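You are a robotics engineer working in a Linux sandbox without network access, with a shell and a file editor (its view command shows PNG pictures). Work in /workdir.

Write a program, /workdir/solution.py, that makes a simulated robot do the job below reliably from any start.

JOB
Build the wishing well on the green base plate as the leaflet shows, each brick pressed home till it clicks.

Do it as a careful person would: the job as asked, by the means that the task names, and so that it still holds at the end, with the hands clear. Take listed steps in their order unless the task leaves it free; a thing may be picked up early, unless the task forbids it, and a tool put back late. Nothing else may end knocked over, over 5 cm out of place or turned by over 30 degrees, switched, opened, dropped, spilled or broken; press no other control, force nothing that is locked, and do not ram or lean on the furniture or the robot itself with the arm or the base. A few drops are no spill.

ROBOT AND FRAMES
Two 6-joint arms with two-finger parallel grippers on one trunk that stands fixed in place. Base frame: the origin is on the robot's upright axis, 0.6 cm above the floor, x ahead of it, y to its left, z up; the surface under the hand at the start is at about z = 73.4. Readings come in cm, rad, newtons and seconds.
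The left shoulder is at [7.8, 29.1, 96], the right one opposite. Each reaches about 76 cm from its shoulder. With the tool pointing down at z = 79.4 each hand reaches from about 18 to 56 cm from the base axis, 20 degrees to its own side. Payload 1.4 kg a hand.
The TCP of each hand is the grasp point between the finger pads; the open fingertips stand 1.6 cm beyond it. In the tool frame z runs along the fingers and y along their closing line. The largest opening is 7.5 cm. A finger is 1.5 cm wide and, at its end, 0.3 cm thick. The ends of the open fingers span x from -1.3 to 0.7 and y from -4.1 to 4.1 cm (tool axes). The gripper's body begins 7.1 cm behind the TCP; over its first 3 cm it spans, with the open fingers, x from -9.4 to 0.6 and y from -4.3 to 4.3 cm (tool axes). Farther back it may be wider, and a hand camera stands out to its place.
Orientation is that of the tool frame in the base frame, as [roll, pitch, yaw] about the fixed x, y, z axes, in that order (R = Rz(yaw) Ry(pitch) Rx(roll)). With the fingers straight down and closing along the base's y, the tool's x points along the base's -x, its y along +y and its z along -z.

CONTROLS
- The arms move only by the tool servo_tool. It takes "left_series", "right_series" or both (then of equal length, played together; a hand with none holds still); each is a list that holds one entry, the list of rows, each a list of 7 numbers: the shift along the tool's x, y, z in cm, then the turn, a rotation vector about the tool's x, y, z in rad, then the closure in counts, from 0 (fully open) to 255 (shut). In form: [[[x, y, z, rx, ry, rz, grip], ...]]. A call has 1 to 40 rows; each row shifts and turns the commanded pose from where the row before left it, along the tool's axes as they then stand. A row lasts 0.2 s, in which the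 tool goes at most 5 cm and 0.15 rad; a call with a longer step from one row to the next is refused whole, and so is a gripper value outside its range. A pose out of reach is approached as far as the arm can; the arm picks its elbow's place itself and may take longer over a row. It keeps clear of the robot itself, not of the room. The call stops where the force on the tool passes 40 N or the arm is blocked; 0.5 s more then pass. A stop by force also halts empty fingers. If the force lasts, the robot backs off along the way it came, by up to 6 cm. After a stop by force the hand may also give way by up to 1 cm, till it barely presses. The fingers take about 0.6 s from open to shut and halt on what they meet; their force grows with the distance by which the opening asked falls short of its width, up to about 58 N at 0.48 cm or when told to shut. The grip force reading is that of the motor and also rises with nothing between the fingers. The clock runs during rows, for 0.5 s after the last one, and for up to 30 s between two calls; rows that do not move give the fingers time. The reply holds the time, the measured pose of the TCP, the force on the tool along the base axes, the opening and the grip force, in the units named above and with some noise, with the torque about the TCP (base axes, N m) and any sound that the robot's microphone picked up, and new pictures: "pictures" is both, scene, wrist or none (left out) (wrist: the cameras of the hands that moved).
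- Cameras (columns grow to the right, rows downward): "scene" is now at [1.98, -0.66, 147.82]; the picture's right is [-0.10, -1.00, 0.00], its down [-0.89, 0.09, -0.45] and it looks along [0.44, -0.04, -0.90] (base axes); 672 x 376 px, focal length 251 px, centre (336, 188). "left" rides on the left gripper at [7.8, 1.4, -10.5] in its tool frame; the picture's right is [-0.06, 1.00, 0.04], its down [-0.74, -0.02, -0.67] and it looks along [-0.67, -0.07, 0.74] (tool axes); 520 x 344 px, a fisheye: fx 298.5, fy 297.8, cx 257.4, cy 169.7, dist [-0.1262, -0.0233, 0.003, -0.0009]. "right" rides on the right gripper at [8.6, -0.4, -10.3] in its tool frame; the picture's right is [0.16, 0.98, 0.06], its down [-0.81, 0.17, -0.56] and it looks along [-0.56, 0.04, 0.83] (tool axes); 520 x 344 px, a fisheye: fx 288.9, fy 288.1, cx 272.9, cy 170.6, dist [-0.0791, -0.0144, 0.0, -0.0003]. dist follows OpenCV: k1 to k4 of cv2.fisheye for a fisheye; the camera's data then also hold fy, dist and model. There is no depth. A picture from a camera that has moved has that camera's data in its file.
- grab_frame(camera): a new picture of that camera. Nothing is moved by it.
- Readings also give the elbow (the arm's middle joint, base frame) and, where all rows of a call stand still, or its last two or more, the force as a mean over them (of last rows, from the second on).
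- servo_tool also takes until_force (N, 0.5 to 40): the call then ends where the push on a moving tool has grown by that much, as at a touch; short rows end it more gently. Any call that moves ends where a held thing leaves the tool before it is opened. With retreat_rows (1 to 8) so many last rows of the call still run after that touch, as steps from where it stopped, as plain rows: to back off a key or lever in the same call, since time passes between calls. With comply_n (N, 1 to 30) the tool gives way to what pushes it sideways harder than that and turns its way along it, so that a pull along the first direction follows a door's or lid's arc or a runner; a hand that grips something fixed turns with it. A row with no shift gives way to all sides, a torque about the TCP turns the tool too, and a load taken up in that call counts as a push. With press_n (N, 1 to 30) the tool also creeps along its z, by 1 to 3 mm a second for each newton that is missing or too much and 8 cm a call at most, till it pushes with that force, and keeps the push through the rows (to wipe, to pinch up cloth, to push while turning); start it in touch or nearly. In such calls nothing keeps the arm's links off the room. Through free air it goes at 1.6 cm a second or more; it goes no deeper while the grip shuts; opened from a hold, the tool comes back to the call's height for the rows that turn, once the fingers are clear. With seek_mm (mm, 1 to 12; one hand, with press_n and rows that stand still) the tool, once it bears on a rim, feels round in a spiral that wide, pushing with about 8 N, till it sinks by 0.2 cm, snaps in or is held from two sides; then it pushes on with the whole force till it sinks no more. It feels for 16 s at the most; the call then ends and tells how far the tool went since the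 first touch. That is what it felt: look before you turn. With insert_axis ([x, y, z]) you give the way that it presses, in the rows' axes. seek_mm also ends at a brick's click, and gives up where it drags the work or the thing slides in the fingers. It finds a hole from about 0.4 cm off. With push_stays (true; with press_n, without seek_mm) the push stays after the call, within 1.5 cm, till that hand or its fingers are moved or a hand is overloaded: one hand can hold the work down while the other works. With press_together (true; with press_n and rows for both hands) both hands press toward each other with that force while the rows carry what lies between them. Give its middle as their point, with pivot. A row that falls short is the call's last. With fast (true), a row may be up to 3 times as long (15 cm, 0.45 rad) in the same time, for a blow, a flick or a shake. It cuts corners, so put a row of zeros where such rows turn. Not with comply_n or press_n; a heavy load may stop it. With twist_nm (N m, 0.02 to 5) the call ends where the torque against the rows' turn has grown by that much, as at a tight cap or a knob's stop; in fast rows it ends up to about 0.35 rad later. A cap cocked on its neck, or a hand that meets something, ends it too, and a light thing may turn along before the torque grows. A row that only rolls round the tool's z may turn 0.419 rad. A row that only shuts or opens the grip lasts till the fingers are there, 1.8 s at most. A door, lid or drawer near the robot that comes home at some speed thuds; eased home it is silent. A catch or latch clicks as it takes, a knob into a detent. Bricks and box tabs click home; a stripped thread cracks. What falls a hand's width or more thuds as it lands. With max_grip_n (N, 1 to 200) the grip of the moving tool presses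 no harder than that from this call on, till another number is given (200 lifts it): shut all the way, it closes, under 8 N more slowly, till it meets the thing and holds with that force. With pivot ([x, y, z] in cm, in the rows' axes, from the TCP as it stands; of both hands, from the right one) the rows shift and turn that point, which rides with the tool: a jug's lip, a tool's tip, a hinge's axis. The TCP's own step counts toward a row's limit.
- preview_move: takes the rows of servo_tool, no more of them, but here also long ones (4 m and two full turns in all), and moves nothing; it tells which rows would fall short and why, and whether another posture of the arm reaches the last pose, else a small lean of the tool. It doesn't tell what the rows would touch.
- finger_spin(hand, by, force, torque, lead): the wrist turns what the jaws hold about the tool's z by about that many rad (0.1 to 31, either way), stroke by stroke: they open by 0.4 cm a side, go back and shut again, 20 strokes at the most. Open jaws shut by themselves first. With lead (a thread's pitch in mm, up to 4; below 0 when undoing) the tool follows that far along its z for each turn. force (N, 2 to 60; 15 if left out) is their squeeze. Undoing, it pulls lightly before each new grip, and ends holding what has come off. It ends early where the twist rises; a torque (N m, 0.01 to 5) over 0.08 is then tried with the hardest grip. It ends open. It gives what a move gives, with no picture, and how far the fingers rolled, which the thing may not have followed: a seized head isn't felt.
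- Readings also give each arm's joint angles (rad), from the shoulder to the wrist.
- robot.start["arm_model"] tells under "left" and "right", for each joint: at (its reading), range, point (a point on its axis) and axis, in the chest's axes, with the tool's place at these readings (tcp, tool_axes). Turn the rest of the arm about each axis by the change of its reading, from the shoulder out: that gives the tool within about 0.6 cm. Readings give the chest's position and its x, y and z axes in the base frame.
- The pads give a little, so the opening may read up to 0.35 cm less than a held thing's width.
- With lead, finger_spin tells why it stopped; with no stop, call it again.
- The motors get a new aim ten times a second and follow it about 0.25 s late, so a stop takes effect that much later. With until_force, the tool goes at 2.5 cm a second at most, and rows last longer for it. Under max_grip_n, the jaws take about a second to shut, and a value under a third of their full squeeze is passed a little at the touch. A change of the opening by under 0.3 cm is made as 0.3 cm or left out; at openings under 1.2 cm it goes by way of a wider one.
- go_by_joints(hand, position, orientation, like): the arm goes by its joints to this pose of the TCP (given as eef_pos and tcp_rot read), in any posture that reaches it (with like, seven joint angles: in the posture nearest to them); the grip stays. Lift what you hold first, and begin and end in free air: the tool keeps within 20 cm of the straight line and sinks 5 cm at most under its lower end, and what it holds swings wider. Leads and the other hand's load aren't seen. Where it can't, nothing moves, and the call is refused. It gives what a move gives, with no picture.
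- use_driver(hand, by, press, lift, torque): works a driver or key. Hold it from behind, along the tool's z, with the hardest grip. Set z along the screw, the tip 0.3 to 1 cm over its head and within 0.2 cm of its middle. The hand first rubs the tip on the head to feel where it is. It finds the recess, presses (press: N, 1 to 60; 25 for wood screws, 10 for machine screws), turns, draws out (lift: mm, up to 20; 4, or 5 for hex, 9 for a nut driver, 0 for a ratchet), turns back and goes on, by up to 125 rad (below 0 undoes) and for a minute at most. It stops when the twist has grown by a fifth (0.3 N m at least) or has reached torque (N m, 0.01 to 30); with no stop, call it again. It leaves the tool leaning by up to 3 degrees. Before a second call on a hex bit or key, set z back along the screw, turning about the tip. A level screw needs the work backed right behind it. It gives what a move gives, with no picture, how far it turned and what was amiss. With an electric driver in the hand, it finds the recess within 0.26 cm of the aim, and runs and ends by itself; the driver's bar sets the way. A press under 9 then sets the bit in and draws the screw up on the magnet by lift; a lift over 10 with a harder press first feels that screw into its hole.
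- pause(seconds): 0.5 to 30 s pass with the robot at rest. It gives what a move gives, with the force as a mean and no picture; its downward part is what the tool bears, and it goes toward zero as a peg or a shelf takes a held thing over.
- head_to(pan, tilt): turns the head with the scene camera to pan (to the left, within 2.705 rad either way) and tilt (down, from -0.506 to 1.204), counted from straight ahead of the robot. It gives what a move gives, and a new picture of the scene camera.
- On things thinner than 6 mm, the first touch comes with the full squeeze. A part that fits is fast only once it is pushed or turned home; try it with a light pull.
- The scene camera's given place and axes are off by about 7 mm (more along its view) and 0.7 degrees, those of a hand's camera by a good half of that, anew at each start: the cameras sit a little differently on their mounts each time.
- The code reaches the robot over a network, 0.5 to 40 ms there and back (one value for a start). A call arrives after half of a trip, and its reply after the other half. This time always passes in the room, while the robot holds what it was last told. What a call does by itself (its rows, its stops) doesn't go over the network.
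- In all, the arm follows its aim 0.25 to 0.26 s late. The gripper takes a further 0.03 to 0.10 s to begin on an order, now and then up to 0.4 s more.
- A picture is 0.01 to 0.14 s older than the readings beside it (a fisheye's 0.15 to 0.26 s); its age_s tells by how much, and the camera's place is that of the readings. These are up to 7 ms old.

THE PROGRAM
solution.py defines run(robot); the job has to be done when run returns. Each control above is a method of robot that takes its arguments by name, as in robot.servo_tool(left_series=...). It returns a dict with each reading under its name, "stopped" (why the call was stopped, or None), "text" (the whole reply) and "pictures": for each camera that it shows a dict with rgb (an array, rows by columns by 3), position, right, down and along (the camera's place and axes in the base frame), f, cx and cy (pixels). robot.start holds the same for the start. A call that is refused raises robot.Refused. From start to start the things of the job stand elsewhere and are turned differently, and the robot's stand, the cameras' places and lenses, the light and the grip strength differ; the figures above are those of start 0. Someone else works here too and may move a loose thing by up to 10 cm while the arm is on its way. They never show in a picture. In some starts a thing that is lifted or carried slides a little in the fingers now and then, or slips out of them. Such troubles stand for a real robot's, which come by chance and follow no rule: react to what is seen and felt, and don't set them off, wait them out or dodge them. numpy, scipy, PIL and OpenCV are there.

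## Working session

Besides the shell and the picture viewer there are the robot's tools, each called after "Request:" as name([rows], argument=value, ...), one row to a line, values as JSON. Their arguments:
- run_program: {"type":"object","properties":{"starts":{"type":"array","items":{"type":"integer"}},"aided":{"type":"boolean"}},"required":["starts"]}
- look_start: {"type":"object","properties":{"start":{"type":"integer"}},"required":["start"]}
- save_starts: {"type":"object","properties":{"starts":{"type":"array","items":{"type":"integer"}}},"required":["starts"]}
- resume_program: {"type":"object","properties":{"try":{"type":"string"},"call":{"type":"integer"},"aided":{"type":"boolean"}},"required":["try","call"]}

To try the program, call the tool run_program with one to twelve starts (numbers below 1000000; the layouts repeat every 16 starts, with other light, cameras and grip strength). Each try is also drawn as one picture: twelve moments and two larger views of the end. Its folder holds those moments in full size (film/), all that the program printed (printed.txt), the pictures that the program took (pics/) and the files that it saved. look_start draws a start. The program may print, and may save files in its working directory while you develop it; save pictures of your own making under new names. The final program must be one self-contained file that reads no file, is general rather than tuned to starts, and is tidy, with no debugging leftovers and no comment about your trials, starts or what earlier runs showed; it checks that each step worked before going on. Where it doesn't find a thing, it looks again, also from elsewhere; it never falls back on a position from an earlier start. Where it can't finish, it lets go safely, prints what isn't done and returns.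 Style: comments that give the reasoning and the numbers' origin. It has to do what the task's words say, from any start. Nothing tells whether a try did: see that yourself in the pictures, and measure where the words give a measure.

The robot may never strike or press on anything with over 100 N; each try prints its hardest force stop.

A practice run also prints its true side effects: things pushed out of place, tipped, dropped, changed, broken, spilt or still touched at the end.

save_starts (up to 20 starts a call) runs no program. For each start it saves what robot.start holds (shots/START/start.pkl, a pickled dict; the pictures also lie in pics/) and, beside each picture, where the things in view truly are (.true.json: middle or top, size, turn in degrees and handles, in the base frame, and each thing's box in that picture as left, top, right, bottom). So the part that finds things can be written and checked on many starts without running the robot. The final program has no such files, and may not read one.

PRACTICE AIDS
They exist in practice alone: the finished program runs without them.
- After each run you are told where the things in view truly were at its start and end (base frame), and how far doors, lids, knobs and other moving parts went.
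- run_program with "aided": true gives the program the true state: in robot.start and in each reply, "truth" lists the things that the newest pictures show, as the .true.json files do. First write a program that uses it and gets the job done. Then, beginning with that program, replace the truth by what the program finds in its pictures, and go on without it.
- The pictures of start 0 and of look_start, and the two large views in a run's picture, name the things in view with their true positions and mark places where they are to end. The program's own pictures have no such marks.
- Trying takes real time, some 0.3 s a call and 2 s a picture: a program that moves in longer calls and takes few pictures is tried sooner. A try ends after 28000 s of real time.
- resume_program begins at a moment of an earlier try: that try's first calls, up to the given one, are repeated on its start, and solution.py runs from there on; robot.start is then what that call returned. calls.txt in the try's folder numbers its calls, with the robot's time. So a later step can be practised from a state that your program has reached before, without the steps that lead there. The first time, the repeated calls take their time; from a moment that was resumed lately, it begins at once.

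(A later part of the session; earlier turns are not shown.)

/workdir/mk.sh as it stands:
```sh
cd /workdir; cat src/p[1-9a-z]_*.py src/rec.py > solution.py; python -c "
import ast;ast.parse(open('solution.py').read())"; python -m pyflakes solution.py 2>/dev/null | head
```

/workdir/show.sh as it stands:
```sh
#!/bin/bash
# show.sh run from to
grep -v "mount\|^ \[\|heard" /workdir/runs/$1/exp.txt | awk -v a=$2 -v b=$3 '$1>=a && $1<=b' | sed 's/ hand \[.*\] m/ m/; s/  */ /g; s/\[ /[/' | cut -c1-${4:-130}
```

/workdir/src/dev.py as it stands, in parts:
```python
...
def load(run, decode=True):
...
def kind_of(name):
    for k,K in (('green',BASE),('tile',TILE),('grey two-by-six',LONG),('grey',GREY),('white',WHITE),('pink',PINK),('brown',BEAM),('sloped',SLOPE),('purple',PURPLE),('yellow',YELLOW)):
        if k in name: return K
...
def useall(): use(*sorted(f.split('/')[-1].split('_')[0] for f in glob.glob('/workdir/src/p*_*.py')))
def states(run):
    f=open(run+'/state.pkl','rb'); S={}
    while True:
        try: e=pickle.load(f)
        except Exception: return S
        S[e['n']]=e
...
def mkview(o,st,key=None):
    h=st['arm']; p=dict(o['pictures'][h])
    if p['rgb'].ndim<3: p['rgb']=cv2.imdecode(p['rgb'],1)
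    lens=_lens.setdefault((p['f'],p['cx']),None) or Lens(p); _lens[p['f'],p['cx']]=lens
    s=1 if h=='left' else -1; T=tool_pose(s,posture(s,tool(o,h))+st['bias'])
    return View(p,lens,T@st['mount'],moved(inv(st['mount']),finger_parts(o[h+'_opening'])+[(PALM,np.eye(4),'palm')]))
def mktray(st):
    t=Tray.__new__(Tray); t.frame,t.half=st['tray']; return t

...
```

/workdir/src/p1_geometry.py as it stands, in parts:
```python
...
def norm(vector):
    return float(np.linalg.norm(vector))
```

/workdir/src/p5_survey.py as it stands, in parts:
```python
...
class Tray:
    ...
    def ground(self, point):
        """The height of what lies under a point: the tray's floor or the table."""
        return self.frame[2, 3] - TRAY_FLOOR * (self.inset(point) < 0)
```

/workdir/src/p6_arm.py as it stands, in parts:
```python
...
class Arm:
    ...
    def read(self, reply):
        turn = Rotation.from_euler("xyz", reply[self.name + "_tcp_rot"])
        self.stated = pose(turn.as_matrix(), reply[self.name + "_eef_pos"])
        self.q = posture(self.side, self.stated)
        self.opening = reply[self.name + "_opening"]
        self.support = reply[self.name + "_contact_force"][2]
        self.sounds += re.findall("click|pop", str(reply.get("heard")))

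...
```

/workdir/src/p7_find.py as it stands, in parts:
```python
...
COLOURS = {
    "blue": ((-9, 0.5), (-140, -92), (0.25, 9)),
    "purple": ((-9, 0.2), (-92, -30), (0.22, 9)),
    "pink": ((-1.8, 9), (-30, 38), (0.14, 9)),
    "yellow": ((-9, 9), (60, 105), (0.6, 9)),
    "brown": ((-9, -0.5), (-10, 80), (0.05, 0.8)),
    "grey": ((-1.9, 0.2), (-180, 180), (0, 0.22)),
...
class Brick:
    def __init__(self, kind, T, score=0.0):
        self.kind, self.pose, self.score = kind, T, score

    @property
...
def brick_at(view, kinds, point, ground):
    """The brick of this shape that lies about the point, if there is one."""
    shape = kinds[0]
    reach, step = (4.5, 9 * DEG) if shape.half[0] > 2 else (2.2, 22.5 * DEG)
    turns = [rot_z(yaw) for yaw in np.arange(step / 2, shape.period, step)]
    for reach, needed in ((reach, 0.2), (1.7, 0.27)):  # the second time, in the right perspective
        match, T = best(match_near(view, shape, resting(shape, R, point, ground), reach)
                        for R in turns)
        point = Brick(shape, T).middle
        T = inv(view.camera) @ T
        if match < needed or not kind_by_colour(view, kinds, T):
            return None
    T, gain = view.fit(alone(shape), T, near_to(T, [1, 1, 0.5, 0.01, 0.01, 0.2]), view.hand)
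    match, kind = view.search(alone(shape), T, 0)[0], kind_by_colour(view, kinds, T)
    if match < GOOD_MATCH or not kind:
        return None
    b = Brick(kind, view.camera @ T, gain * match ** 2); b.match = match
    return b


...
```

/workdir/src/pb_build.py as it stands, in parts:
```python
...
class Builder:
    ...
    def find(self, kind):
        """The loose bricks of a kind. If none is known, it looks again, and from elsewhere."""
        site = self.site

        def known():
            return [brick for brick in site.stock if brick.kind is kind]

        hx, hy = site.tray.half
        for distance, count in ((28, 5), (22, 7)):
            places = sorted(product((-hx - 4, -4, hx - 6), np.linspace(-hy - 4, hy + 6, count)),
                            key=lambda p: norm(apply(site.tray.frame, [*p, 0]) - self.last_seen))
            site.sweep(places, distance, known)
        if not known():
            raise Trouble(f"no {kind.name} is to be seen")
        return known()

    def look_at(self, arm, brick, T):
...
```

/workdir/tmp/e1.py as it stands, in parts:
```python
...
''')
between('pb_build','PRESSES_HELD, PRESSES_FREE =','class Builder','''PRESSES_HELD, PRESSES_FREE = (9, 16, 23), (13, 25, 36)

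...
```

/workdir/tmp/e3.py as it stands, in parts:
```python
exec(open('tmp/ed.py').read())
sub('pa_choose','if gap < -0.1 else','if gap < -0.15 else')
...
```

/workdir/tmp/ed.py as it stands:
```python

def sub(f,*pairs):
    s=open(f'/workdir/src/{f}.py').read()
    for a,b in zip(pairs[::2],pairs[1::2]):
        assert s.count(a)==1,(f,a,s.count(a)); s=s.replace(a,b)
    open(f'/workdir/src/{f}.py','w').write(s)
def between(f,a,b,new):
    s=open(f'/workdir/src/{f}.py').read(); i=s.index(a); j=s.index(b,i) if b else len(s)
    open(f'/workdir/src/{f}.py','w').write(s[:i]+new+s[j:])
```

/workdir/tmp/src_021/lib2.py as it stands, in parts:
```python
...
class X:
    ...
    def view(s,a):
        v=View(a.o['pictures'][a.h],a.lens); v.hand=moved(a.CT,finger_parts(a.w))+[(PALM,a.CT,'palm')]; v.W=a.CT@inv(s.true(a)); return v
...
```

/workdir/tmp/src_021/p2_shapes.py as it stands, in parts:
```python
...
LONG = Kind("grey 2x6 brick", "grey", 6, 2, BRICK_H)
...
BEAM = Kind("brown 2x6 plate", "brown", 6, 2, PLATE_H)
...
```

View /workdir/tmp/m.png

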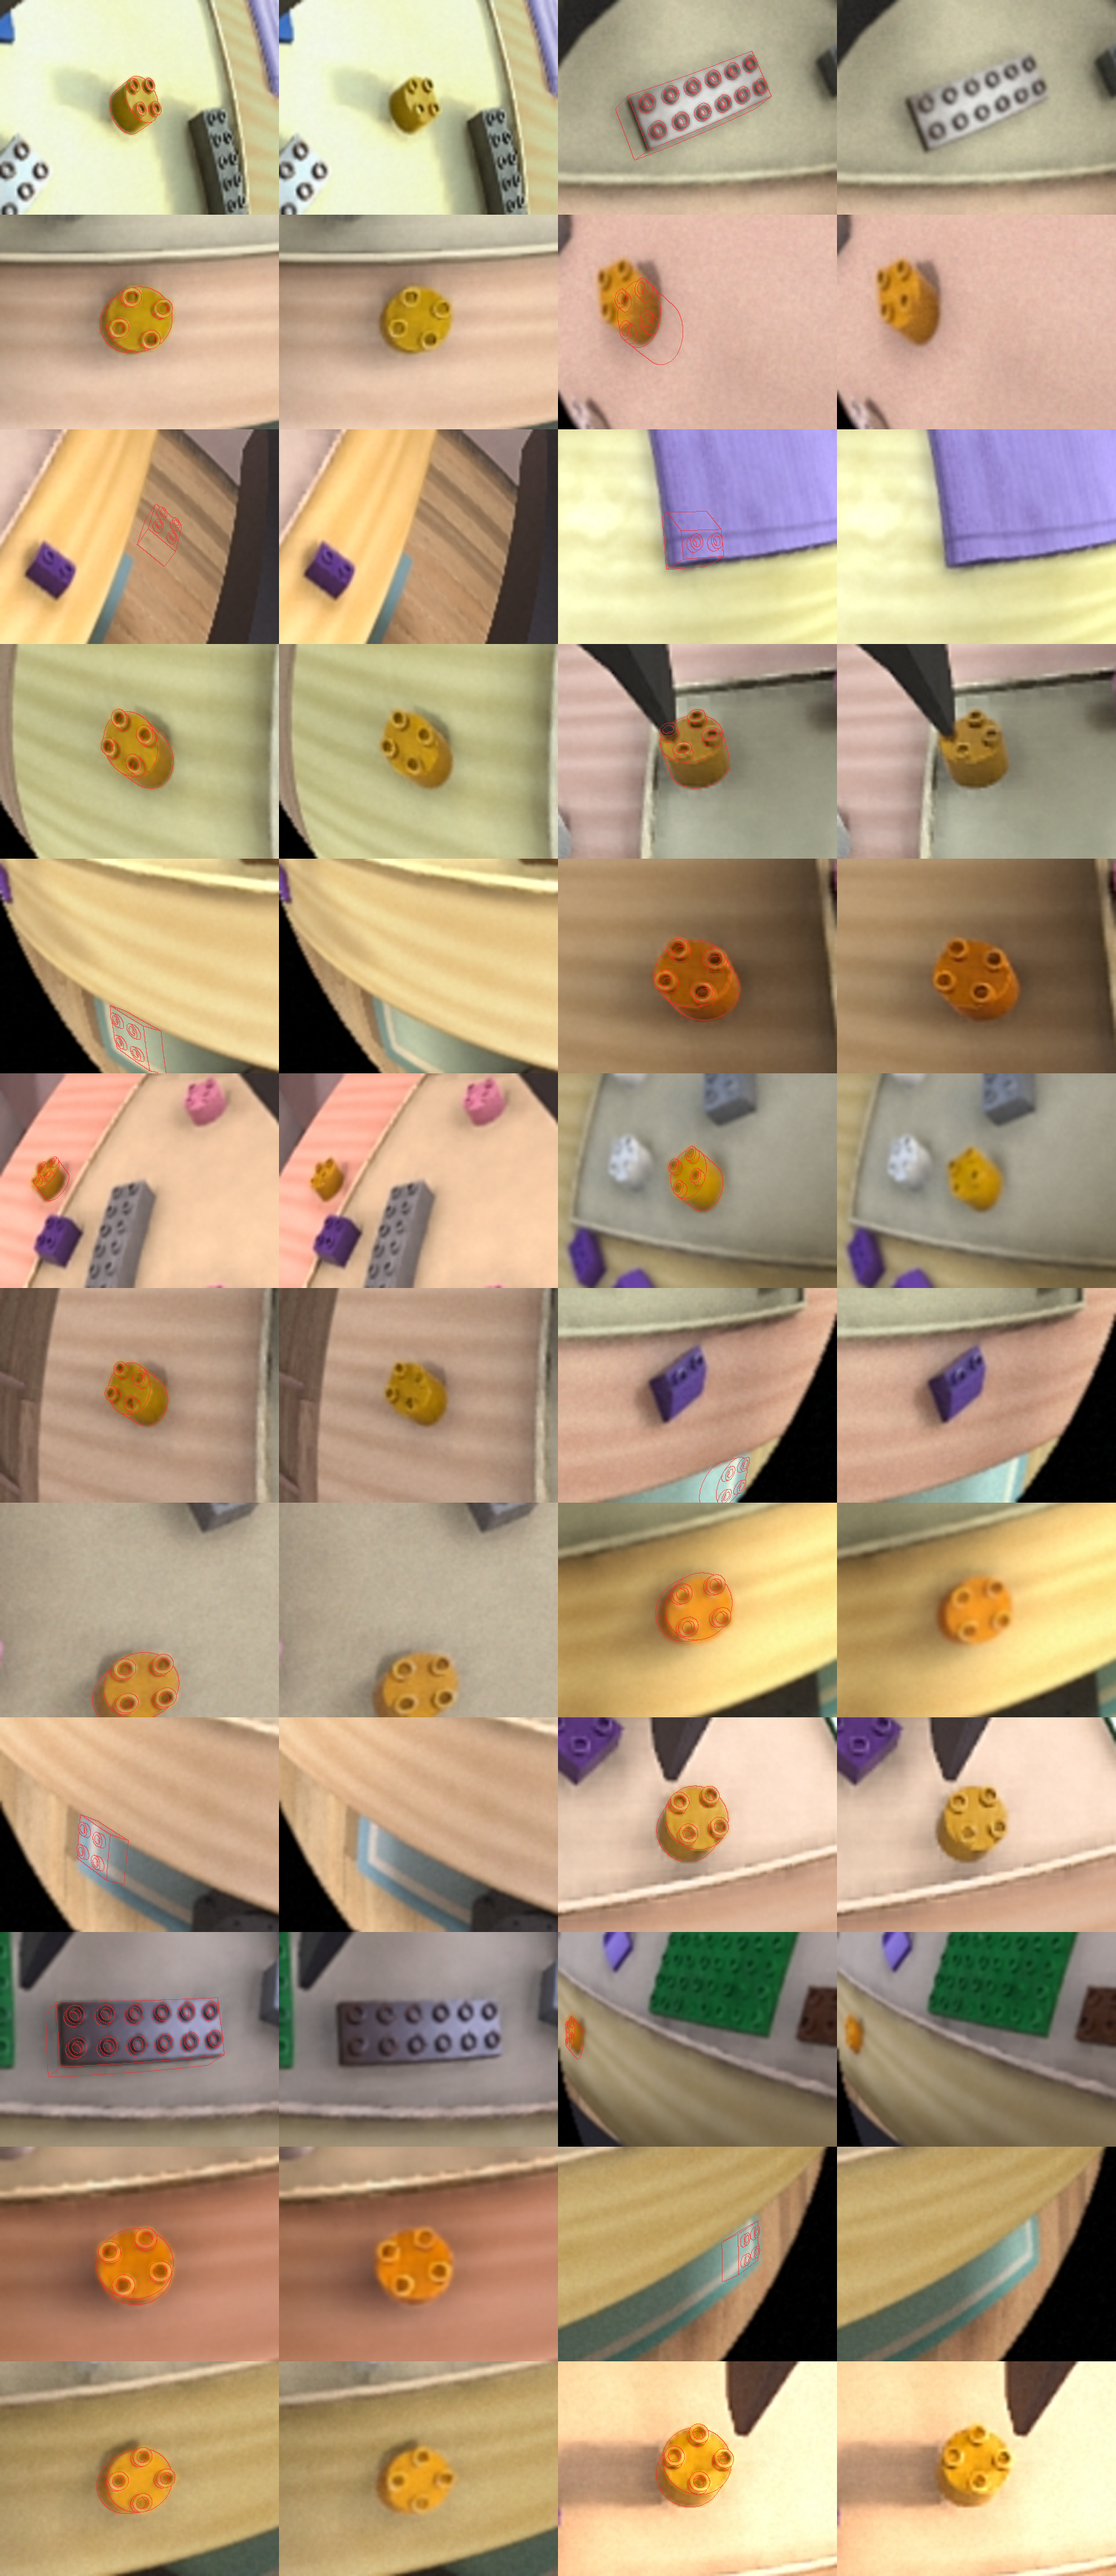

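```bash
cd /workdir && cat > tmp/lb.py <<'E'
exec(open('src/dev.py').read()); useall()
COLOURS['brown']=((-9,0.2),(-180,180),(0,0.8))
for run in sys.argv[1:]:
    L=load('runs/'+run,False)[:300]; ST=states('runs/'+run); out=[]
    txt=open('runs/'+run+'/exp.txt').read().split('\n'); ns=[int(l.split()[0]) for l in txt if ' sweep ' in l or ' hover ' in l]
    pl=[t for e in L for t in e[3].get('truth',[]) if 'green' in t['name']][0]; d=None
    for n,c,k,o in L:
        if n not in ns or n not in ST: continue
        st=ST[n]; v=mkview(o,st); tray=mktray(st)
        if d is None: d=np.array(pl['centre'])-st['plate'][:3,3]-[0,0,.5]
        for t in o['truth']:
            K=kind_of(t['name'])
            if K not in (LONG,BEAM): continue
            p=np.array(t['centre'])-d; ray=p-v.camera[:3,3]
            if norm(ray)>40 or -ray[2]<.5*norm(ray): continue
            r=[brick_at(v,[X],p,tray.ground(p)) for X in ((LONG,BEAM) if K is LONG else (BEAM,LONG))]
            if r[1]: out.append('%s%d '%(K.name[0],n)+' '.join('%.0f/%.2f/%.1f'%(b.score,b.match,b.bottom-tray.ground(p)) if b else '-' for b in r)+(' !!' if not r[0] or r[0].score<r[1].score*1.1 else ''))
    print(run,'; '.join(out))
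E
export OMP_NUM_THREADS=1 OPENBLAS_NUM_THREADS=1; python tmp/lb.py $(ls runs | grep 023_) > tmp/o1 2>&1 & python tmp/lb.py $(ls runs | grep 021_) > tmp/o2 2>&1; wait; cat tmp/o1 tmp/o2
```

```text
023_start10 g34 15/0.57/-0.3 11/0.52/1.1
023_start13 g24 16/0.58/-0.0 15/0.58/1.2
023_start15 g25 15/0.52/-0.2 14/0.53/1.1 !!; g27 17/0.68/-0.2 9/0.60/1.3; g32 31/0.68/-0.3 20/0.60/1.0
023_start2 g24 17/0.57/-0.0 11/0.51/1.4; b30 16/0.63/-0.1 10/0.52/-0.7; g33 17/0.54/-0.1 12/0.50/1.2
023_start3 g24 24/0.63/-0.0 18/0.58/1.3; g30 14/0.71/-0.5 9/0.64/0.4; b30 20/0.60/-0.5 14/0.54/-0.8; g35 24/0.60/-0.4 23/0.60/1.0 !!
023_start4 g24 13/0.62/-0.2 8/0.56/0.9; g26 24/0.67/-0.2 15/0.62/1.1; g35 13/0.46/0.1 9/0.43/1.3
023_start7 g24 32/0.67/-0.1 29/0.67/1.3 !!; b30 12/0.63/-0.2 11/0.59/-1.0; g35 37/0.75/-0.0 29/0.73/1.4
023_start9 g28 9/0.53/-0.3 4/0.40/0.7; g35 17/0.53/-0.5 13/0.49/0.8
021_start0 g24 26/0.68/-0.3 20/0.63/1.0; g28 10/0.58/0.2 5/0.51/1.1; b30 24/0.64/-0.3 20/0.59/-0.9; g35 21/0.68/-0.4 17/0.65/1.0; g78 48/0.61/0.0 41/0.59/1.3; g159 47/0.57/0.4 36/0.53/1.7
021_start1 b30 12/0.59/-0.5 9/0.55/-1.4; g35 25/0.71/-0.7 17/0.66/0.6; g80 39/0.63/0.1 11/0.43/1.3; g180 30/0.61/-0.4 23/0.55/0.8; g205 - 3/0.51/1.3 !!; g205 49/0.69/0.4 13/0.50/1.6
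021_start11 g66 18/0.60/-0.4 13/0.54/0.8; g75 21/0.65/-0.7 13/0.58/0.5; g77 24/0.63/-0.3 20/0.59/1.1; g121 61/0.70/-0.3 16/0.48/1.0; g197 39/0.64/-0.3 30/0.59/1.0; g277 15/0.63/0.3 3/0.41/1.0; g277 22/0.72/1.0 5/0.44/1.6; g281 20/0.53/0.6 19/0.56/2.0 !!; g281 48/0.71/1.2 44/0.71/2.5 !!; g286 34/0.75/0.7 28/0.76/2.1; g286 31/0.74/1.3 31/0.74/2.5 !!; g290 58/0.71/1.2 56/0.71/2.5 !!; g295 36/0.73/0.7 36/0.76/2.2 !!; g295 30/0.73/1.3 29/0.73/2.6 !!; g299 31/0.59/0.6 6/0.43/1.2; g299 54/0.73/1.2 17/0.52/2.5
021_start12 g23 25/0.67/-0.2 19/0.64/1.1; b29 16/0.65/-0.4 13/0.59/-1.4; g32 17/0.60/-0.6 4/0.47/0.4; g78 55/0.70/-0.1 19/0.54/1.2; g165 63/0.71/-0.1 25/0.54/1.2
021_start14 g24 32/0.75/-0.1 17/0.64/1.1; g28 13/0.67/0.2 5/0.57/1.0; g33 27/0.65/-0.6 18/0.59/0.8; g46 71/0.72/0.3 20/0.52/1.7; g111 45/0.69/0.3 16/0.49/1.6; g195 71/0.73/0.3 24/0.54/1.6; g216 55/0.71/0.1 17/0.50/1.4
021_start5 g24 35/0.68/-0.2 28/0.65/1.1; g28 18/0.67/0.3 5/0.51/1.2; g35 25/0.74/-0.3 10/0.61/0.9; g38 31/0.73/-0.1 17/0.57/1.2; g73 60/0.70/-0.2 51/0.68/1.2; g149 52/0.65/-0.1 16/0.50/1.1; g164 56/0.71/0.0 11/0.47/1.2; g190 57/0.65/0.3 46/0.62/1.5; g270 8/0.50/0.4 4/0.44/1.4
021_start6 g23 41/0.71/-0.3 20/0.59/1.1; g25 49/0.72/-0.1 32/0.65/1.3; g27 - 21/0.68/1.1 !!; g32 14/0.56/-0.3 12/0.55/1.1; g86 54/0.70/-0.2 13/0.49/1.0; g159 54/0.72/0.0 15/0.49/1.3
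021_start8 g25 11/0.52/-0.1 9/0.47/1.2; g80 26/0.60/-0.2 10/0.44/1.0; g166 38/0.61/-0.2 9/0.40/1.1
```

```bash
cd /workdir && cat > tmp/e4.py <<'E'
exec(open('tmp/ed.py').read())
sub('p7_find','"brown": ((-9, -0.5), (-10, 80), (0.05, 0.8))','"brown": ((-9, 0.2), (-140, 110), (0, 0.8))',
'''    def __init__(self, kind, T, score=0.0):
        self.kind, self.pose, self.score = kind, T, score
''','''    """A loose brick, with how well its edges matched and how much of a picture it explained."""

    def __init__(self, kind, T, match=1.0, score=0.0):
        self.kind, self.pose, self.match, self.score = kind, T, match, score
''',
'''    b = Brick(kind, view.camera @ T, gain * match ** 2); b.match = match
    return b
''','''    brick = Brick(kind, view.camera @ T, match)
    brick.score = gain * match ** 2 / (1 + (brick.bottom - ground) ** 2 / 4)
    return brick
''')
sub('pb_build','''        return known()
''','''        # The set has no spares, so any beyond those still needed are chance patterns.
        needed = sum(entry[1] is kind for entry in self.to_do)
        return sorted(known(), key=lambda brick: -brick.match)[:needed]
''')
E
python tmp/e4.py; sh mk.sh
```

```text
(no output)
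```

Request:
run_program(starts=[2,3,4,7,9,10,13,15], aided=true)

```text
start 2: the program ran to its end; ended at 1225 s after 861 calls; force stops 0; side effects: none; picture: runs/024_start2/film.png
truly, at the start (base frame, cm): green base plate middle [45.6, -13.9, 74.4], turned 96.0 degrees; blue two-by-two building tile middle [58.5, -26.1, 74.2], turned -7.0 degrees; grey two-by-six brick middle [43.1, -48.4, 75.0], turned 13.0 degrees; grey two-by-six brick middle [32.5, 26.8, 74.5], turned 25.0 degrees; grey two-by-two brick middle [53.2, -34.7, 75.0], turned -34.0 degrees; grey two-by-two brick middle [30.7, -40.8, 74.5], turned 155.0 degrees; white round brick middle [45.6, 15.7, 75.0], turned 158.0 degrees; white round brick middle [30.3, 7.0, 74.5], turned 143.0 degrees; pink round brick middle [55.4, -2.4, 75.0], turned -137.0 degrees; pink round brick middle [56.2, 8.1, 75.0], turned 129.0 degrees; brown two-by-six building plate middle [37.2, -31.1, 74.4], turned 77.0 degrees; purple two-by-two brick middle [42.9, 7.3, 75.0], turned -55.0 degrees; purple two-by-two sloped brick middle [44.9, -29.8, 75.0], turned -86.0 degrees; purple two-by-two sloped brick middle [46.2, 0.2, 75.0], turned -46.0 degrees; purple two-by-two sloped brick middle [51.7, 20.6, 75.0], turned -31.0 degrees; purple two-by-two sloped brick middle [29.7, 19.6, 74.5], turned -153.0 degrees
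truly, at the end (base frame, cm): green base plate middle [45.5, -14.4, 74.4], turned 97.0 degrees; grey two-by-six brick middle [45.9, -17.5, 75.7], turned 7.0 degrees; grey two-by-six brick middle [45.1, -11.2, 75.7], turned -173.0 degrees; grey two-by-two brick middle [42.4, -14.8, 75.7], turned 97.0 degrees; purple two-by-two sloped brick middle [42.3, -14.8, 82.1], turned -173.0 degrees; purple two-by-two sloped brick middle [47.1, -14.2, 84.0], turned 7.0 degrees; purple two-by-two sloped brick middle [43.9, -14.6, 84.0], turned -173.0 degrees; yellow round brick middle [45.5, -14.4, 85.9], turned 97.0 degrees
The wishing well is built.

start 3: the program ran to its end; ended at 1268 s after 942 calls; force stops 0; side effects: none; picture: runs/024_start3/film.png
truly, at the start (base frame, cm): green base plate middle [33.0, -20.2, 75.4], turned -1.0 degrees; blue two-by-two building tile middle [41.4, -30.9, 75.2], turned 47.0 degrees; grey two-by-six brick middle [28.2, -46.9, 76.0], turned 70.0 degrees; grey two-by-six brick middle [43.1, 11.4, 76.0], turned -106.0 degrees; grey two-by-two brick middle [36.8, 9.8, 76.0], turned 115.0 degrees; grey two-by-two brick middle [44.3, -16.1, 76.0], turned -99.0 degrees; white round brick middle [52.1, 19.9, 75.5], turned -37.0 degrees; white round brick middle [41.0, -39.3, 76.0], turned 156.0 degrees; pink round brick middle [47.2, -33.5, 76.0], turned -35.0 degrees; pink round brick middle [51.5, 5.9, 76.0], turned 46.0 degrees; brown two-by-six building plate middle [28.1, -33.6, 75.4], turned -91.0 degrees; purple two-by-two brick middle [37.9, 0.4, 76.0], turned -9.0 degrees; purple two-by-two sloped brick middle [34.3, -46.7, 76.0], turned 2.0 degrees; purple two-by-two sloped brick middle [31.5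, -5.6, 76.0], turned -133.0 degrees; purple two-by-two sloped brick middle [24.3, 16.7, 75.5], turned -158.0 degrees; purple two-by-two sloped brick middle [41.6, 22.0, 75.5], turned -92.0 degrees
truly, at the end (base frame, cm): green base plate middle [32.4, -19.9, 75.4], turned 0.0 degrees; blue two-by-two building tile middle [32.4, -19.9, 75.8], turned 90.0 degrees; grey two-by-six brick middle [29.2, -19.9, 76.7], turned -90.0 degrees; grey two-by-six brick middle [35.6, -19.9, 76.7], turned -90.0 degrees; grey two-by-two brick middle [32.4, -16.7, 76.6], turned 90.0 degrees; grey two-by-two brick middle [32.4, -23.1, 76.6], turned -90.0 degrees; white round brick middle [32.4, -23.1, 78.6], turned -90.0 degrees; white round brick middle [32.4, -16.7, 78.6], turned 180.0 degrees; pink round brick middle [32.4, -16.7, 80.5], turned 0.0 degrees; pink round brick middle [32.4, -23.1, 80.5], turned 0.0 degrees; brown two-by-six building plate middle [32.4, -19.9, 81.8], turned 90.0 degrees; purple two-by-two brick middle [32.4, -19.9, 83.1], turned 90.0 degrees; purple two-by-two sloped brick middle [32.4, -16.7, 83.1], turned 90.0 degrees; purple two-by-two sloped brick middle [32.4, -23.1, 83.0], turned -90.0 degrees; purple two-by-two sloped brick middle [32.4, -21.5, 85.0], turned -90.0 degrees; purple two-by-two sloped brick middle [32.4, -18.3, 85.0], turned 90.0 degrees
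The wishing well is built.

start 4: the program ran to its end; ended at 953 s after 542 calls; force stops 0; side effects: none; picture: runs/024_start4/film.png
truly, at the start (base frame, cm): green base plate middle [53.6, -14.9, 74.5], turned 99.0 degrees; blue two-by-two building tile middle [65.4, -23.2, 74.3], turned 12.0 degrees; grey two-by-six brick middle [66.0, -41.8, 75.1], turned -166.0 degrees; grey two-by-six brick middle [53.9, 32.2, 74.6], turned -107.0 degrees; grey two-by-two brick middle [47.3, -4.0, 75.1], turned -80.0 degrees; grey two-by-two brick middle [51.8, -44.6, 75.1], turned 112.0 degrees; white round brick middle [45.2, 18.3, 75.1], turned -57.0 degrees; white round brick middle [41.1, 32.0, 74.6], turned 35.0 degrees; pink round brick middle [60.6, -31.3, 75.1], turned -83.0 degrees; pink round brick middle [48.4, 13.4, 75.1], turned 70.0 degrees; brown two-by-six building plate middle [49.3, -32.2, 74.5], turned -73.0 degrees; purple two-by-two brick middle [64.6, -15.6, 75.1], turned -155.0 degrees; purple two-by-two sloped brick middle [57.4, -28.0, 75.1], turned 37.0 degrees; purple two-by-two sloped brick middle [59.8, 1.8, 75.1], turned -166.0 degrees; purple two-by-two sloped brick middle [46.3, 7.6, 75.1], turned -104.0 degrees; purple two-by-two sloped brick middle [63.2, 21.0, 75.1], turned 126.0 degrees
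truly, at the end (base frame, cm): green base plate middle [51.6, -14.7, 74.5], turned 92.0 degrees; blue two-by-two building tile middle [51.6, -14.7, 74.9], turned 2.0 degrees; grey two-by-six brick middle [51.5, -11.5, 75.8], turned -178.0 degrees; grey two-by-six brick middle [51.7, -17.9, 75.8], turned 2.0 degrees; grey two-by-two brick middle [48.4, -14.8, 75.8], turned 2.0 degrees; grey two-by-two brick middle [54.8, -14.6, 75.8], turned -178.0 degrees; white round brick middle [45.2, 18.3, 75.1], turned -57.0 degrees; white round brick middle [54.8, -14.6, 77.7], turned 2.0 degrees; pink round brick middle [60.6, -31.3, 75.1], turned -83.0 degrees; pink round brick middle [48.4, 13.4, 75.1], turned 70.0 degrees; brown two-by-six building plate middle [49.3, -32.2, 74.5], turned -73.0 degrees; purple two-by-two brick middle [64.6, -15.6, 75.1], turned -155.0 degrees; purple two-by-two sloped brick middle [57.4, -28.0, 75.1], turned 37.0 degrees; purple two-by-two sloped brick middle [59.8, 1.8, 75.1], turned -166.0 degrees; purple two-by-two sloped brick middle [46.3, 7.6, 75.1], turned -104.0 degrees; purple two-by-two sloped brick middle [63.2, 21.0, 75.1], turned 126.0 degrees
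Stopped, since the white round brick is not where it was. Not built in: white round brick (step 5), pink round brick (step 6), pink round brick (step 6), brown 2x6 plate (step 7), purple 2x2 brick (step 8), purple slope (step 8), purple slope (step 8), purple slope (step 9), purple slope (step 9), yellow round brick (step 10)

start 7: the program ran to its end; ended at 1397 s after 980 calls; force stops 0; side effects: none; picture: runs/024_start7/film.png
truly, at the start (base frame, cm): green base plate middle [47.0, -15.1, 75.3], turned 22.0 degrees; blue two-by-two building tile middle [52.9, -29.3, 75.0], turned 84.0 degrees; grey two-by-six brick middle [37.2, -46.6, 75.9], turned 90.0 degrees; grey two-by-six brick middle [56.3, 25.7, 75.4], turned -1.0 degrees; grey two-by-two brick middle [44.4, 18.9, 75.9], turned 104.0 degrees; grey two-by-two brick middle [31.3, -42.1, 75.4], turned 13.0 degrees; white round brick middle [53.5, -42.1, 75.9], turned 14.0 degrees; white round brick middle [42.6, 9.0, 75.9], turned -51.0 degrees; pink round brick middle [61.4, 15.5, 75.9], turned 167.0 degrees; pink round brick middle [42.3, 0.4, 75.9], turned 111.0 degrees; brown two-by-six building plate middle [38.5, -32.0, 75.3], turned -84.0 degrees; purple two-by-two brick middle [43.1, 28.5, 75.4], turned -39.0 degrees; purple two-by-two sloped brick middle [50.8, -0.1, 75.9], turned -18.0 degrees; purple two-by-two sloped brick middle [63.3, 3.2, 75.9], turned -69.0 degrees; purple two-by-two sloped brick middle [44.3, -30.2, 75.9], turned 55.0 degrees; purple two-by-two sloped brick middle [36.9, 20.6, 75.4], turned -28.0 degrees
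truly, at the end (base frame, cm): green base plate middle [47.2, -15.2, 75.3], turned 23.0 degrees; blue two-by-two building tile middle [47.2, -15.2, 75.7], turned 113.0 degrees; grey two-by-six brick middle [46.0, -12.2, 76.6], turned -157.0 degrees; grey two-by-six brick middle [48.5, -18.1, 76.6], turned 23.0 degrees; grey two-by-two brick middle [44.3, -16.4, 76.5], turned -67.0 degrees; white round brick middle [44.3, -16.4, 78.5], turned 23.0 degrees; pink round brick middle [44.3, -16.4, 80.4], turned -157.0 degrees; brown two-by-six building plate middle [47.2, -15.2, 81.7], turned 23.0 degrees; purple two-by-two brick middle [47.2, -15.2, 82.9], turned -67.0 degrees; purple two-by-two sloped brick middle [48.7, -14.5, 84.9], turned 23.0 degrees; purple two-by-two sloped brick middle [45.7, -15.8, 84.9], turned -157.0 degrees; purple two-by-two sloped brick middle [44.3, -16.4, 82.9], turned -157.0 degrees; yellow round brick middle [47.2, -15.2, 86.8], turned -157.0 degrees
The wishing well is built.

start 9: the program ran to its end; ended at 2333 s after 491 calls; force stops 0; side effects: none; picture: runs/024_start9/film.png
truly, at the start (base frame, cm): green base plate middle [41.8, -11.8, 75.5], turned -79.0 degrees; blue two-by-two building tile middle [53.6, -21.5, 75.3], turned -54.0 degrees; grey two-by-six brick middle [47.7, -38.7, 76.1], turned -72.0 degrees; grey two-by-six brick middle [55.9, 15.7, 76.1], turned 41.0 degrees; grey two-by-two brick middle [53.1, -0.3, 76.1], turned -16.0 degrees; grey two-by-two brick middle [52.7, -29.9, 76.1], turned -179.0 degrees; white round brick middle [32.1, 27.0, 75.6], turned 177.0 degrees; white round brick middle [57.6, 30.6, 75.6], turned 156.0 degrees; pink round brick middle [45.2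, -22.9, 76.1], turned 17.0 degrees; pink round brick middle [53.8, -6.8, 76.1], turned 173.0 degrees; brown two-by-six building plate middle [34.7, -26.8, 75.5], turned -109.0 degrees; purple two-by-two brick middle [33.6, -40.9, 76.1], turned -73.0 degrees; purple two-by-two sloped brick middle [39.7, 20.8, 76.1], turned 129.0 degrees; purple two-by-two sloped brick middle [30.9, 5.5, 75.6], turned -129.0 degrees; purple two-by-two sloped brick middle [46.4, 23.9, 76.1], turned 168.0 degrees; purple two-by-two sloped brick middle [30.5, 15.4, 75.6], turned 102.0 degrees
truly, at the end (base frame, cm): green base plate middle [41.8, -11.8, 75.5], turned -79.0 degrees; blue two-by-two building tile middle [45.4, -12.5, 76.3], turned 139.0 degrees; grey two-by-six brick middle [47.7, -38.7, 76.1], turned -72.0 degrees; grey two-by-six brick middle [55.9, 15.7, 76.1], turned 41.0 degrees; grey two-by-two brick middle [53.1, -0.4, 76.1], turned -16.0 degrees; grey two-by-two brick middle [52.7, -29.9, 76.1], turned -179.0 degrees; white round brick middle [32.1, 27.0, 75.6], turned 177.0 degrees; white round brick middle [57.6, 30.6, 75.6], turned 156.0 degrees; pink round brick middle [45.2, -22.9, 76.1], turned 17.0 degrees; pink round brick middle [53.8, -6.8, 76.1], turned 173.0 degrees; brown two-by-six building plate middle [34.7, -26.8, 75.5], turned -109.0 degrees; purple two-by-two brick middle [33.6, -40.9, 76.1], turned -73.0 degrees; purple two-by-two sloped brick middle [39.7, 20.8, 76.1], turned 129.0 degrees; purple two-by-two sloped brick middle [30.9, 5.5, 75.6], turned -129.0 degrees; purple two-by-two sloped brick middle [46.4, 23.9, 76.1], turned 168.0 degrees; purple two-by-two sloped brick middle [30.5, 15.4, 75.6], turned 102.0 degrees
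Stopped, since no blue tile is to be seen. Not built in: blue tile (step 2), grey 2x6 brick (step 3), grey 2x6 brick (step 3), grey 2x2 brick (step 4), grey 2x2 brick (step 4), white round brick (step 5), white round brick (step 5), pink round brick (step 6), pink round brick (step 6), brown 2x6 plate (step 7), purple 2x2 brick (step 8), purple slope (step 8), purple slope (step 8), purple slope (step 9), purple slope (step 9), yellow round brick (step 10)

start 10: the program ran to its end; ended at 2052 s after 889 calls; force stops 1, the hardest at 40 N; side effects: well on the floor; well on the floor; well on the floor; well on the floor; well on the floor; well on the floor; picture: runs/024_start10/film.png
truly, at the start (base frame, cm): green base plate middle [45.9, 2.4, 74.3], turned -116.0 degrees; blue two-by-two building tile middle [48.8, -13.5, 74.1], turned -102.0 degrees; grey two-by-six brick middle [53.1, -27.7, 74.9], turned 160.0 degrees; grey two-by-six brick middle [53.5, 34.0, 74.9], turned 16.0 degrees; grey two-by-two brick middle [53.0, 13.2, 74.9], turned -6.0 degrees; grey two-by-two brick middle [47.2, 27.0, 74.9], turned -179.0 degrees; white round brick middle [31.5, 40.7, 74.4], turned 130.0 degrees; white round brick middle [30.3, 33.9, 74.4], turned 90.0 degrees; pink round brick middle [57.8, 14.0, 74.9], turned 33.0 degrees; pink round brick middle [49.1, -20.9, 74.9], turned 165.0 degrees; brown two-by-six building plate middle [41.3, -10.8, 74.3], turned -11.0 degrees; purple two-by-two brick middle [30.2, 21.1, 74.4], turned -66.0 degrees; purple two-by-two sloped brick middle [54.3, -13.7, 74.9], turned 109.0 degrees; purple two-by-two sloped brick middle [38.3, 12.4, 74.9], turned -153.0 degrees; purple two-by-two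 sloped brick middle [37.3, -29.7, 74.9], turned -14.0 degrees; purple two-by-two sloped brick middle [38.1, 44.7, 74.4], turned 151.0 degrees
truly, at the end (base frame, cm): green base plate middle [8.7, -51.0, -0.2], turned 111.0 degrees; blue two-by-two building tile middle [8.7, -51.0, 0.2], turned -159.0 degrees; grey two-by-six brick middle [7.6, -48.0, 1.1], turned 21.0 degrees; grey two-by-six brick middle [9.9, -54.0, 1.1], turned -159.0 degrees; grey two-by-two brick middle [5.8, -52.2, 1.1], turned 111.0 degrees; grey two-by-two brick middle [11.7, -49.8, 1.1], turned -69.0 degrees; white round brick middle [11.5, -49.6, 3.3], turned -158.0 degrees; white round brick middle [5.8, -52.2, 3.0], turned 21.0 degrees; pink round brick middle [11.2, -49.3, 5.2], turned 22.0 degrees; brown two-by-six building plate middle [41.3, -10.8, 74.3], turned -11.0 degrees; purple two-by-two brick middle [30.2, 21.1, 74.4], turned -66.0 degrees; purple two-by-two sloped brick middle [54.3, -13.7, 74.9], turned 109.0 degrees; purple two-by-two sloped brick middle [38.3, 12.4, 74.9], turned -153.0 degrees; purple two-by-two sloped brick middle [37.3, -29.7, 74.9], turned -14.0 degrees; purple two-by-two sloped brick middle [38.1, 44.7, 74.4], turned 151.0 degrees; yellow round brick middle [48.5, 45.5, 74.4], turned 163.0 degrees
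Stopped, since the green base plate is nowhere to be seen. Not built in: pink round brick (step 6), brown 2x6 plate (step 7), purple 2x2 brick (step 8), purple slope (step 8), purple slope (step 8), purple slope (step 9), purple slope (step 9), yellow round brick (step 10)

start 13: the program ran to its end; ended at 1090 s after 808 calls; force stops 0; side effects: none; picture: runs/024_start13/film.png
truly, at the start (base frame, cm): green base plate middle [39.8, -19.9, 74.3], turned 85.0 degrees; blue two-by-two building tile middle [52.2, -34.4, 74.1], turned -179.0 degrees; grey two-by-six brick middle [36.6, -52.6, 74.9], turned 2.0 degrees; grey two-by-six brick middle [54.6, 12.3, 74.9], turned 173.0 degrees; grey two-by-two brick middle [55.5, -12.9, 74.9], turned 2.0 degrees; grey two-by-two brick middle [52.2, -5.4, 74.9], turned -172.0 degrees; white round brick middle [52.7, -25.4, 74.9], turned -76.0 degrees; white round brick middle [33.5, 25.1, 74.4], turned -162.0 degrees; pink round brick middle [37.5, -47.0, 74.9], turned -36.0 degrees; pink round brick middle [45.9, 8.4, 74.9], turned -134.0 degrees; brown two-by-six building plate middle [36.9, -33.7, 74.3], turned -109.0 degrees; purple two-by-two brick middle [31.4, 6.5, 74.4], turned 106.0 degrees; purple two-by-two sloped brick middle [27.2, -41.3, 74.4], turned -160.0 degrees; purple two-by-two sloped brick middle [30.1, -3.8, 74.4], turned 30.0 degrees; purple two-by-two sloped brick middle [31.9, 14.4, 74.4], turned -14.0 degrees; purple two-by-two sloped brick middle [45.2, 21.8, 74.4], turned -149.0 degrees
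truly, at the end (base frame, cm): green base plate middle [39.7, -20.2, 74.3], turned 85.0 degrees; grey two-by-six brick middle [39.4, -23.4, 75.6], turned -5.0 degrees; grey two-by-six brick middle [40.0, -17.0, 75.6], turned 175.0 degrees; grey two-by-two brick middle [36.5, -19.9, 75.5], turned 85.0 degrees; white round brick middle [36.5, -19.9, 77.5], turned 175.0 degrees; purple two-by-two sloped brick middle [36.5, -20.0, 81.9], turned 175.0 degrees; purple two-by-two sloped brick middle [38.1, -20.1, 83.9], turned 175.0 degrees; purple two-by-two sloped brick middle [41.3, -20.4, 83.9], turned -5.0 degrees; yellow round brick middle [39.7, -20.2, 85.8], turned -5.0 degrees
The wishing well is built.

start 15: the program ran to its end; ended at 2321 s after 856 calls; force stops 1, the hardest at 56 N; side effects: none; picture: runs/024_start15/film.png
truly, at the start (base frame, cm): green base plate middle [39.7, 3.2, 74.3], turned 104.0 degrees; blue two-by-two building tile middle [41.6, -9.4, 74.1], turned 107.0 degrees; grey two-by-six brick middle [39.7, -25.9, 75.0], turned -77.0 degrees; grey two-by-six brick middle [48.6, 29.0, 75.0], turned 136.0 degrees; grey two-by-two brick middle [31.3, 37.8, 75.0], turned -180.0 degrees; grey two-by-two brick middle [55.9, -19.1, 75.0], turned 40.0 degrees; white round brick middle [37.5, 49.6, 74.5], turned -94.0 degrees; white round brick middle [42.2, 35.6, 75.0], turned 103.0 degrees; pink round brick middle [35.8, 15.0, 75.0], turned 129.0 degrees; pink round brick middle [47.5, 21.7, 75.0], turned -132.0 degrees; brown two-by-six building plate middle [36.8, -11.8, 74.3], turned -90.0 degrees; purple two-by-two brick middle [53.2, 11.5, 75.0], turned -30.0 degrees; purple two-by-two sloped brick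 middle [49.5, -13.8, 75.0], turned -52.0 degrees; purple two-by-two sloped brick middle [53.0, -1.2, 75.0], turned 162.0 degrees; purple two-by-two sloped brick middle [24.6, 33.4, 74.5], turned -25.0 degrees; purple two-by-two sloped brick middle [26.7, 45.5, 74.5], turned 79.0 degrees
truly, at the end (base frame, cm): green base plate middle [39.0, 3.5, 74.3], turned 101.0 degrees; grey two-by-six brick middle [39.6, 0.3, 75.6], turned 11.0 degrees; grey two-by-six brick middle [38.4, 6.6, 75.6], turned -169.0 degrees; grey two-by-two brick middle [42.1, 4.1, 75.6], turned 101.0 degrees; grey two-by-two brick middle [35.8, 2.8, 75.6], turned 101.0 degrees; white round brick middle [42.1, 4.1, 77.5], turned -169.0 degrees; white round brick middle [35.8, 2.8, 77.5], turned 11.0 degrees; pink round brick middle [35.9, 2.8, 79.4], turned 101.0 degrees; pink round brick middle [38.3, 5.3, 78.3], turned -103.0 degrees; brown two-by-six building plate middle [36.8, -11.8, 74.3], turned -90.0 degrees; purple two-by-two brick middle [53.2, 11.5, 75.0], turned -30.0 degrees; purple two-by-two sloped brick middle [49.5, -13.8, 75.0], turned -52.0 degrees; purple two-by-two sloped brick middle [53.0, -1.2, 75.0], turned 162.0 degrees; purple two-by-two sloped brick middle [24.6, 33.4, 74.5], turned -25.0 degrees; purple two-by-two sloped brick middle [26.7, 45.5, 74.5], turned 79.0 degrees; yellow round brick middle [25.7, 22.4, 74.5], turned 5.0 degrees
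Stopped, since no pink round brick is to be seen. Not built in: pink round brick (step 6), brown 2x6 plate (step 7), purple 2x2 brick (step 8), purple slope (step 8), purple slope (step 8), purple slope (step 9), purple slope (step 9), yellow round brick (step 10)
```

```bash
cd /workdir; for s in 2 3 7 13 4 9 10 15; do echo "== $s"; grep -E "TROUBLE|HOOK|relocate|JAMMED|REGRASP|END|! .*[a-z].*(left|slip|force|block)" runs/024_start$s/exp.txt | cut -c1-170 | head -16; done
```

```text
== 2
250 HOOK far 1.05 [ 2.4  0.2 -1.6|-0.1  0.6 -0.0]
540 HOOK far 1.02 [ 0.4  1.7 -1.4| 0.3  0.3  0.1]
542 TROUBLE the purple 2x2 brick is not where it was
819 HOOK far 1.10 [ 0.5 -1.0 -0.9|-0.6  0.4 -0.1]
861 END sim 1225 s cpu 117 s real 2139 s
== 3
230 HOOK far 1.05 [ 1.4 -0.7 -1.0| 0.8  0.0  0.1]
573 HOOK far 1.03 [ 0.5 -0.4 -1.2| 0.1  0.2 -0.4]
575 TROUBLE the purple 2x2 brick is not where it was
841 HOOK far 0.94 [-0.6 -0.0 -0.3| 0.1 -0.2 -0.4]
849 TROUBLE the right arm stopped (out of reach)
942 END sim 1268 s cpu 123 s real 2184 s
== 7
248 HOOK far 1.08 [-1.2 -1.7 -1.3|-0.3  1.0  0.0]
496 TROUBLE the pink round brick has moved
576 TROUBLE the fingers came down on something
579 TROUBLE the brown 2x6 plate needs another plan
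621 HOOK far 1.05 [ 1.5  0.4 -0.6| 0.1  0.1  0.1]
951 HOOK far 1.11 [-0.9 -0.3 -2.0| 0.0  0.2 -0.1]
980 END sim 1397 s cpu 137 s real 2329 s
== 13
257 HOOK far 1.06 [-1.0  2.3 -0.9|-0.4  0.2  0.2]
521 HOOK far 1.03 [ 0.8  0.9 -1.5| 0.1  0.1  0.1]
773 HOOK far 1.03 [-1.0  0.8 -0.8| 0.1  0.4  0.0]
808 END sim 1090 s cpu 112 s real 1792 s
== 4
 80   REGRASP
 91   REGRASP
118   REGRASP
351 HOOK far 1.01 [ 0.9  2.6 -0.4| 0.0  0.2  0.5]
489 TROUBLE the white round brick is not where it was
504 TROUBLE the white round brick is not where it was
528 TROUBLE the white round brick is not where it was
535 TROUBLE the white round brick is not where it was
540 TROUBLE the white round brick is not where it was
542 END sim 952 s cpu 162 s real 1651 s
== 9
 61 TROUBLE the blue tile is not on its seat
146 TROUBLE no blue tile is to be seen
231 TROUBLE no blue tile is to be seen
317 TROUBLE no blue tile is to be seen
403 TROUBLE no blue tile is to be seen
489 TROUBLE no blue tile is to be seen
491 END sim 2333 s cpu 1064 s real 2828 s
== 10
144       ! stopped in row 4 (left hand): the force on the tool passed its limit at 40 N (the readings are from after the stop); the commanded pose is now the measured on
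144 TROUBLE the left arm stopped (stopped in row 4 (left hand): the force on the tool passed its limit at 40 N (the readings are from after the stop); the commanded pose 
271 HOOK far 0.98 [ 2.6 -1.5  1.7| 0.4  0.6  0.2]
538 TROUBLE the fingers came down on something
555 TROUBLE the base plate is not where it was
559    relocate 0.29 [-5.37 -1.21 -0.06]
561    relocate 0.31 [-4.91  8.29  0.19]
563    relocate 0.31 [ -5.65 -10.66  -0.16]
567 TROUBLE the green base plate is nowhere to be seen
592 TROUBLE the base plate is not where it was
596    relocate 0.34 [ 26.36 -10.7   -0.16]
598    relocate 0.20 [ 18.95 -28.08   0.02]
600    relocate 0.24 [-16.01 -17.85   0.07]
605 TROUBLE the green base plate is nowhere to be seen
703 TROUBLE no pink round brick is to be seen
707    relocate 0.34 [-24.44   7.94   0.11]
== 15
146       ! stopped in row 5 (left hand): the force on the tool passed its limit at 56 N (the readings are from after the stop); the commanded pose is now the measured on
146 TROUBLE the left arm stopped (stopped in row 5 (left hand): the force on the tool passed its limit at 56 N (the readings are from after the stop); the commanded pose 
223 HOOK far 1.07 [-0.4 -1.7 -1.5|-0.1  0.3  0.2]
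460 TROUBLE the pink round brick is not on its seat
538 TROUBLE no pink round brick is to be seen
617 TROUBLE no pink round brick is to be seen
696 TROUBLE no pink round brick is to be seen
775 TROUBLE no pink round brick is to be seen
854 TROUBLE no pink round brick is to be seen
856 END sim 2321 s cpu 844 s real 3236 s
```

```bash
cd /workdir && sh show.sh 024_start9 35 62 200
```

```text
 35 sweep [4. 28.] 15
 35 stock ['blue tile', 'brown 2x6 plate', 'grey 2x2 brick', 'grey 2x2 brick', 'grey 2x6 brick', 'grey 2x6 brick', 'pink round brick', 'pink round brick', 'purple 2x2 brick', 'purple slope', 'purple s
 35 STEP 2 blue tile t=125 cost 5.7 [54. -21.67 74.67]
 38 hover [('blue tile', 0.93, array([-0.5, 0.1, 0.5])), ('grey 2x2 brick', 0.67, array([-1.3, -8.4, 1.3]))]
 38 grasp right 5 0 cost 5.6 seat
 40 refine [0.2 0.3 -0.5|-0.2 -0.4 -0.5] 0.90
 43 ground 0.26 F 3.1 True
 44 refine [-2.3 -0.6 -0.3| 0.0 1.6 0.3] 0.80
 47 shut [0.1 -0.0 -0.1| 0.0 -0.1 0.0] 3.04
 49 load [-0.6 -0.2 1.8| 0.3 0.5 0.0] m0.55
 51 miss [-1.4 -1.4 20.2|-1.4 0.2 -0.2] m0.54
 53 miss [-1.0 0.8 10.6|-0.3 -0.4 0.4] m0.55
 58 miss [-0.9 0.4 5.4|-1.1 -0.4 -0.8] m0.54
 58 rests [0.3 0.6 3.9]
 61 check [-2.4 2.2 -4.0|-0.4 4.3 0.8] rawz -4.0 m0.20 []
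 61 TROUBLE the blue tile is not on its seat
```

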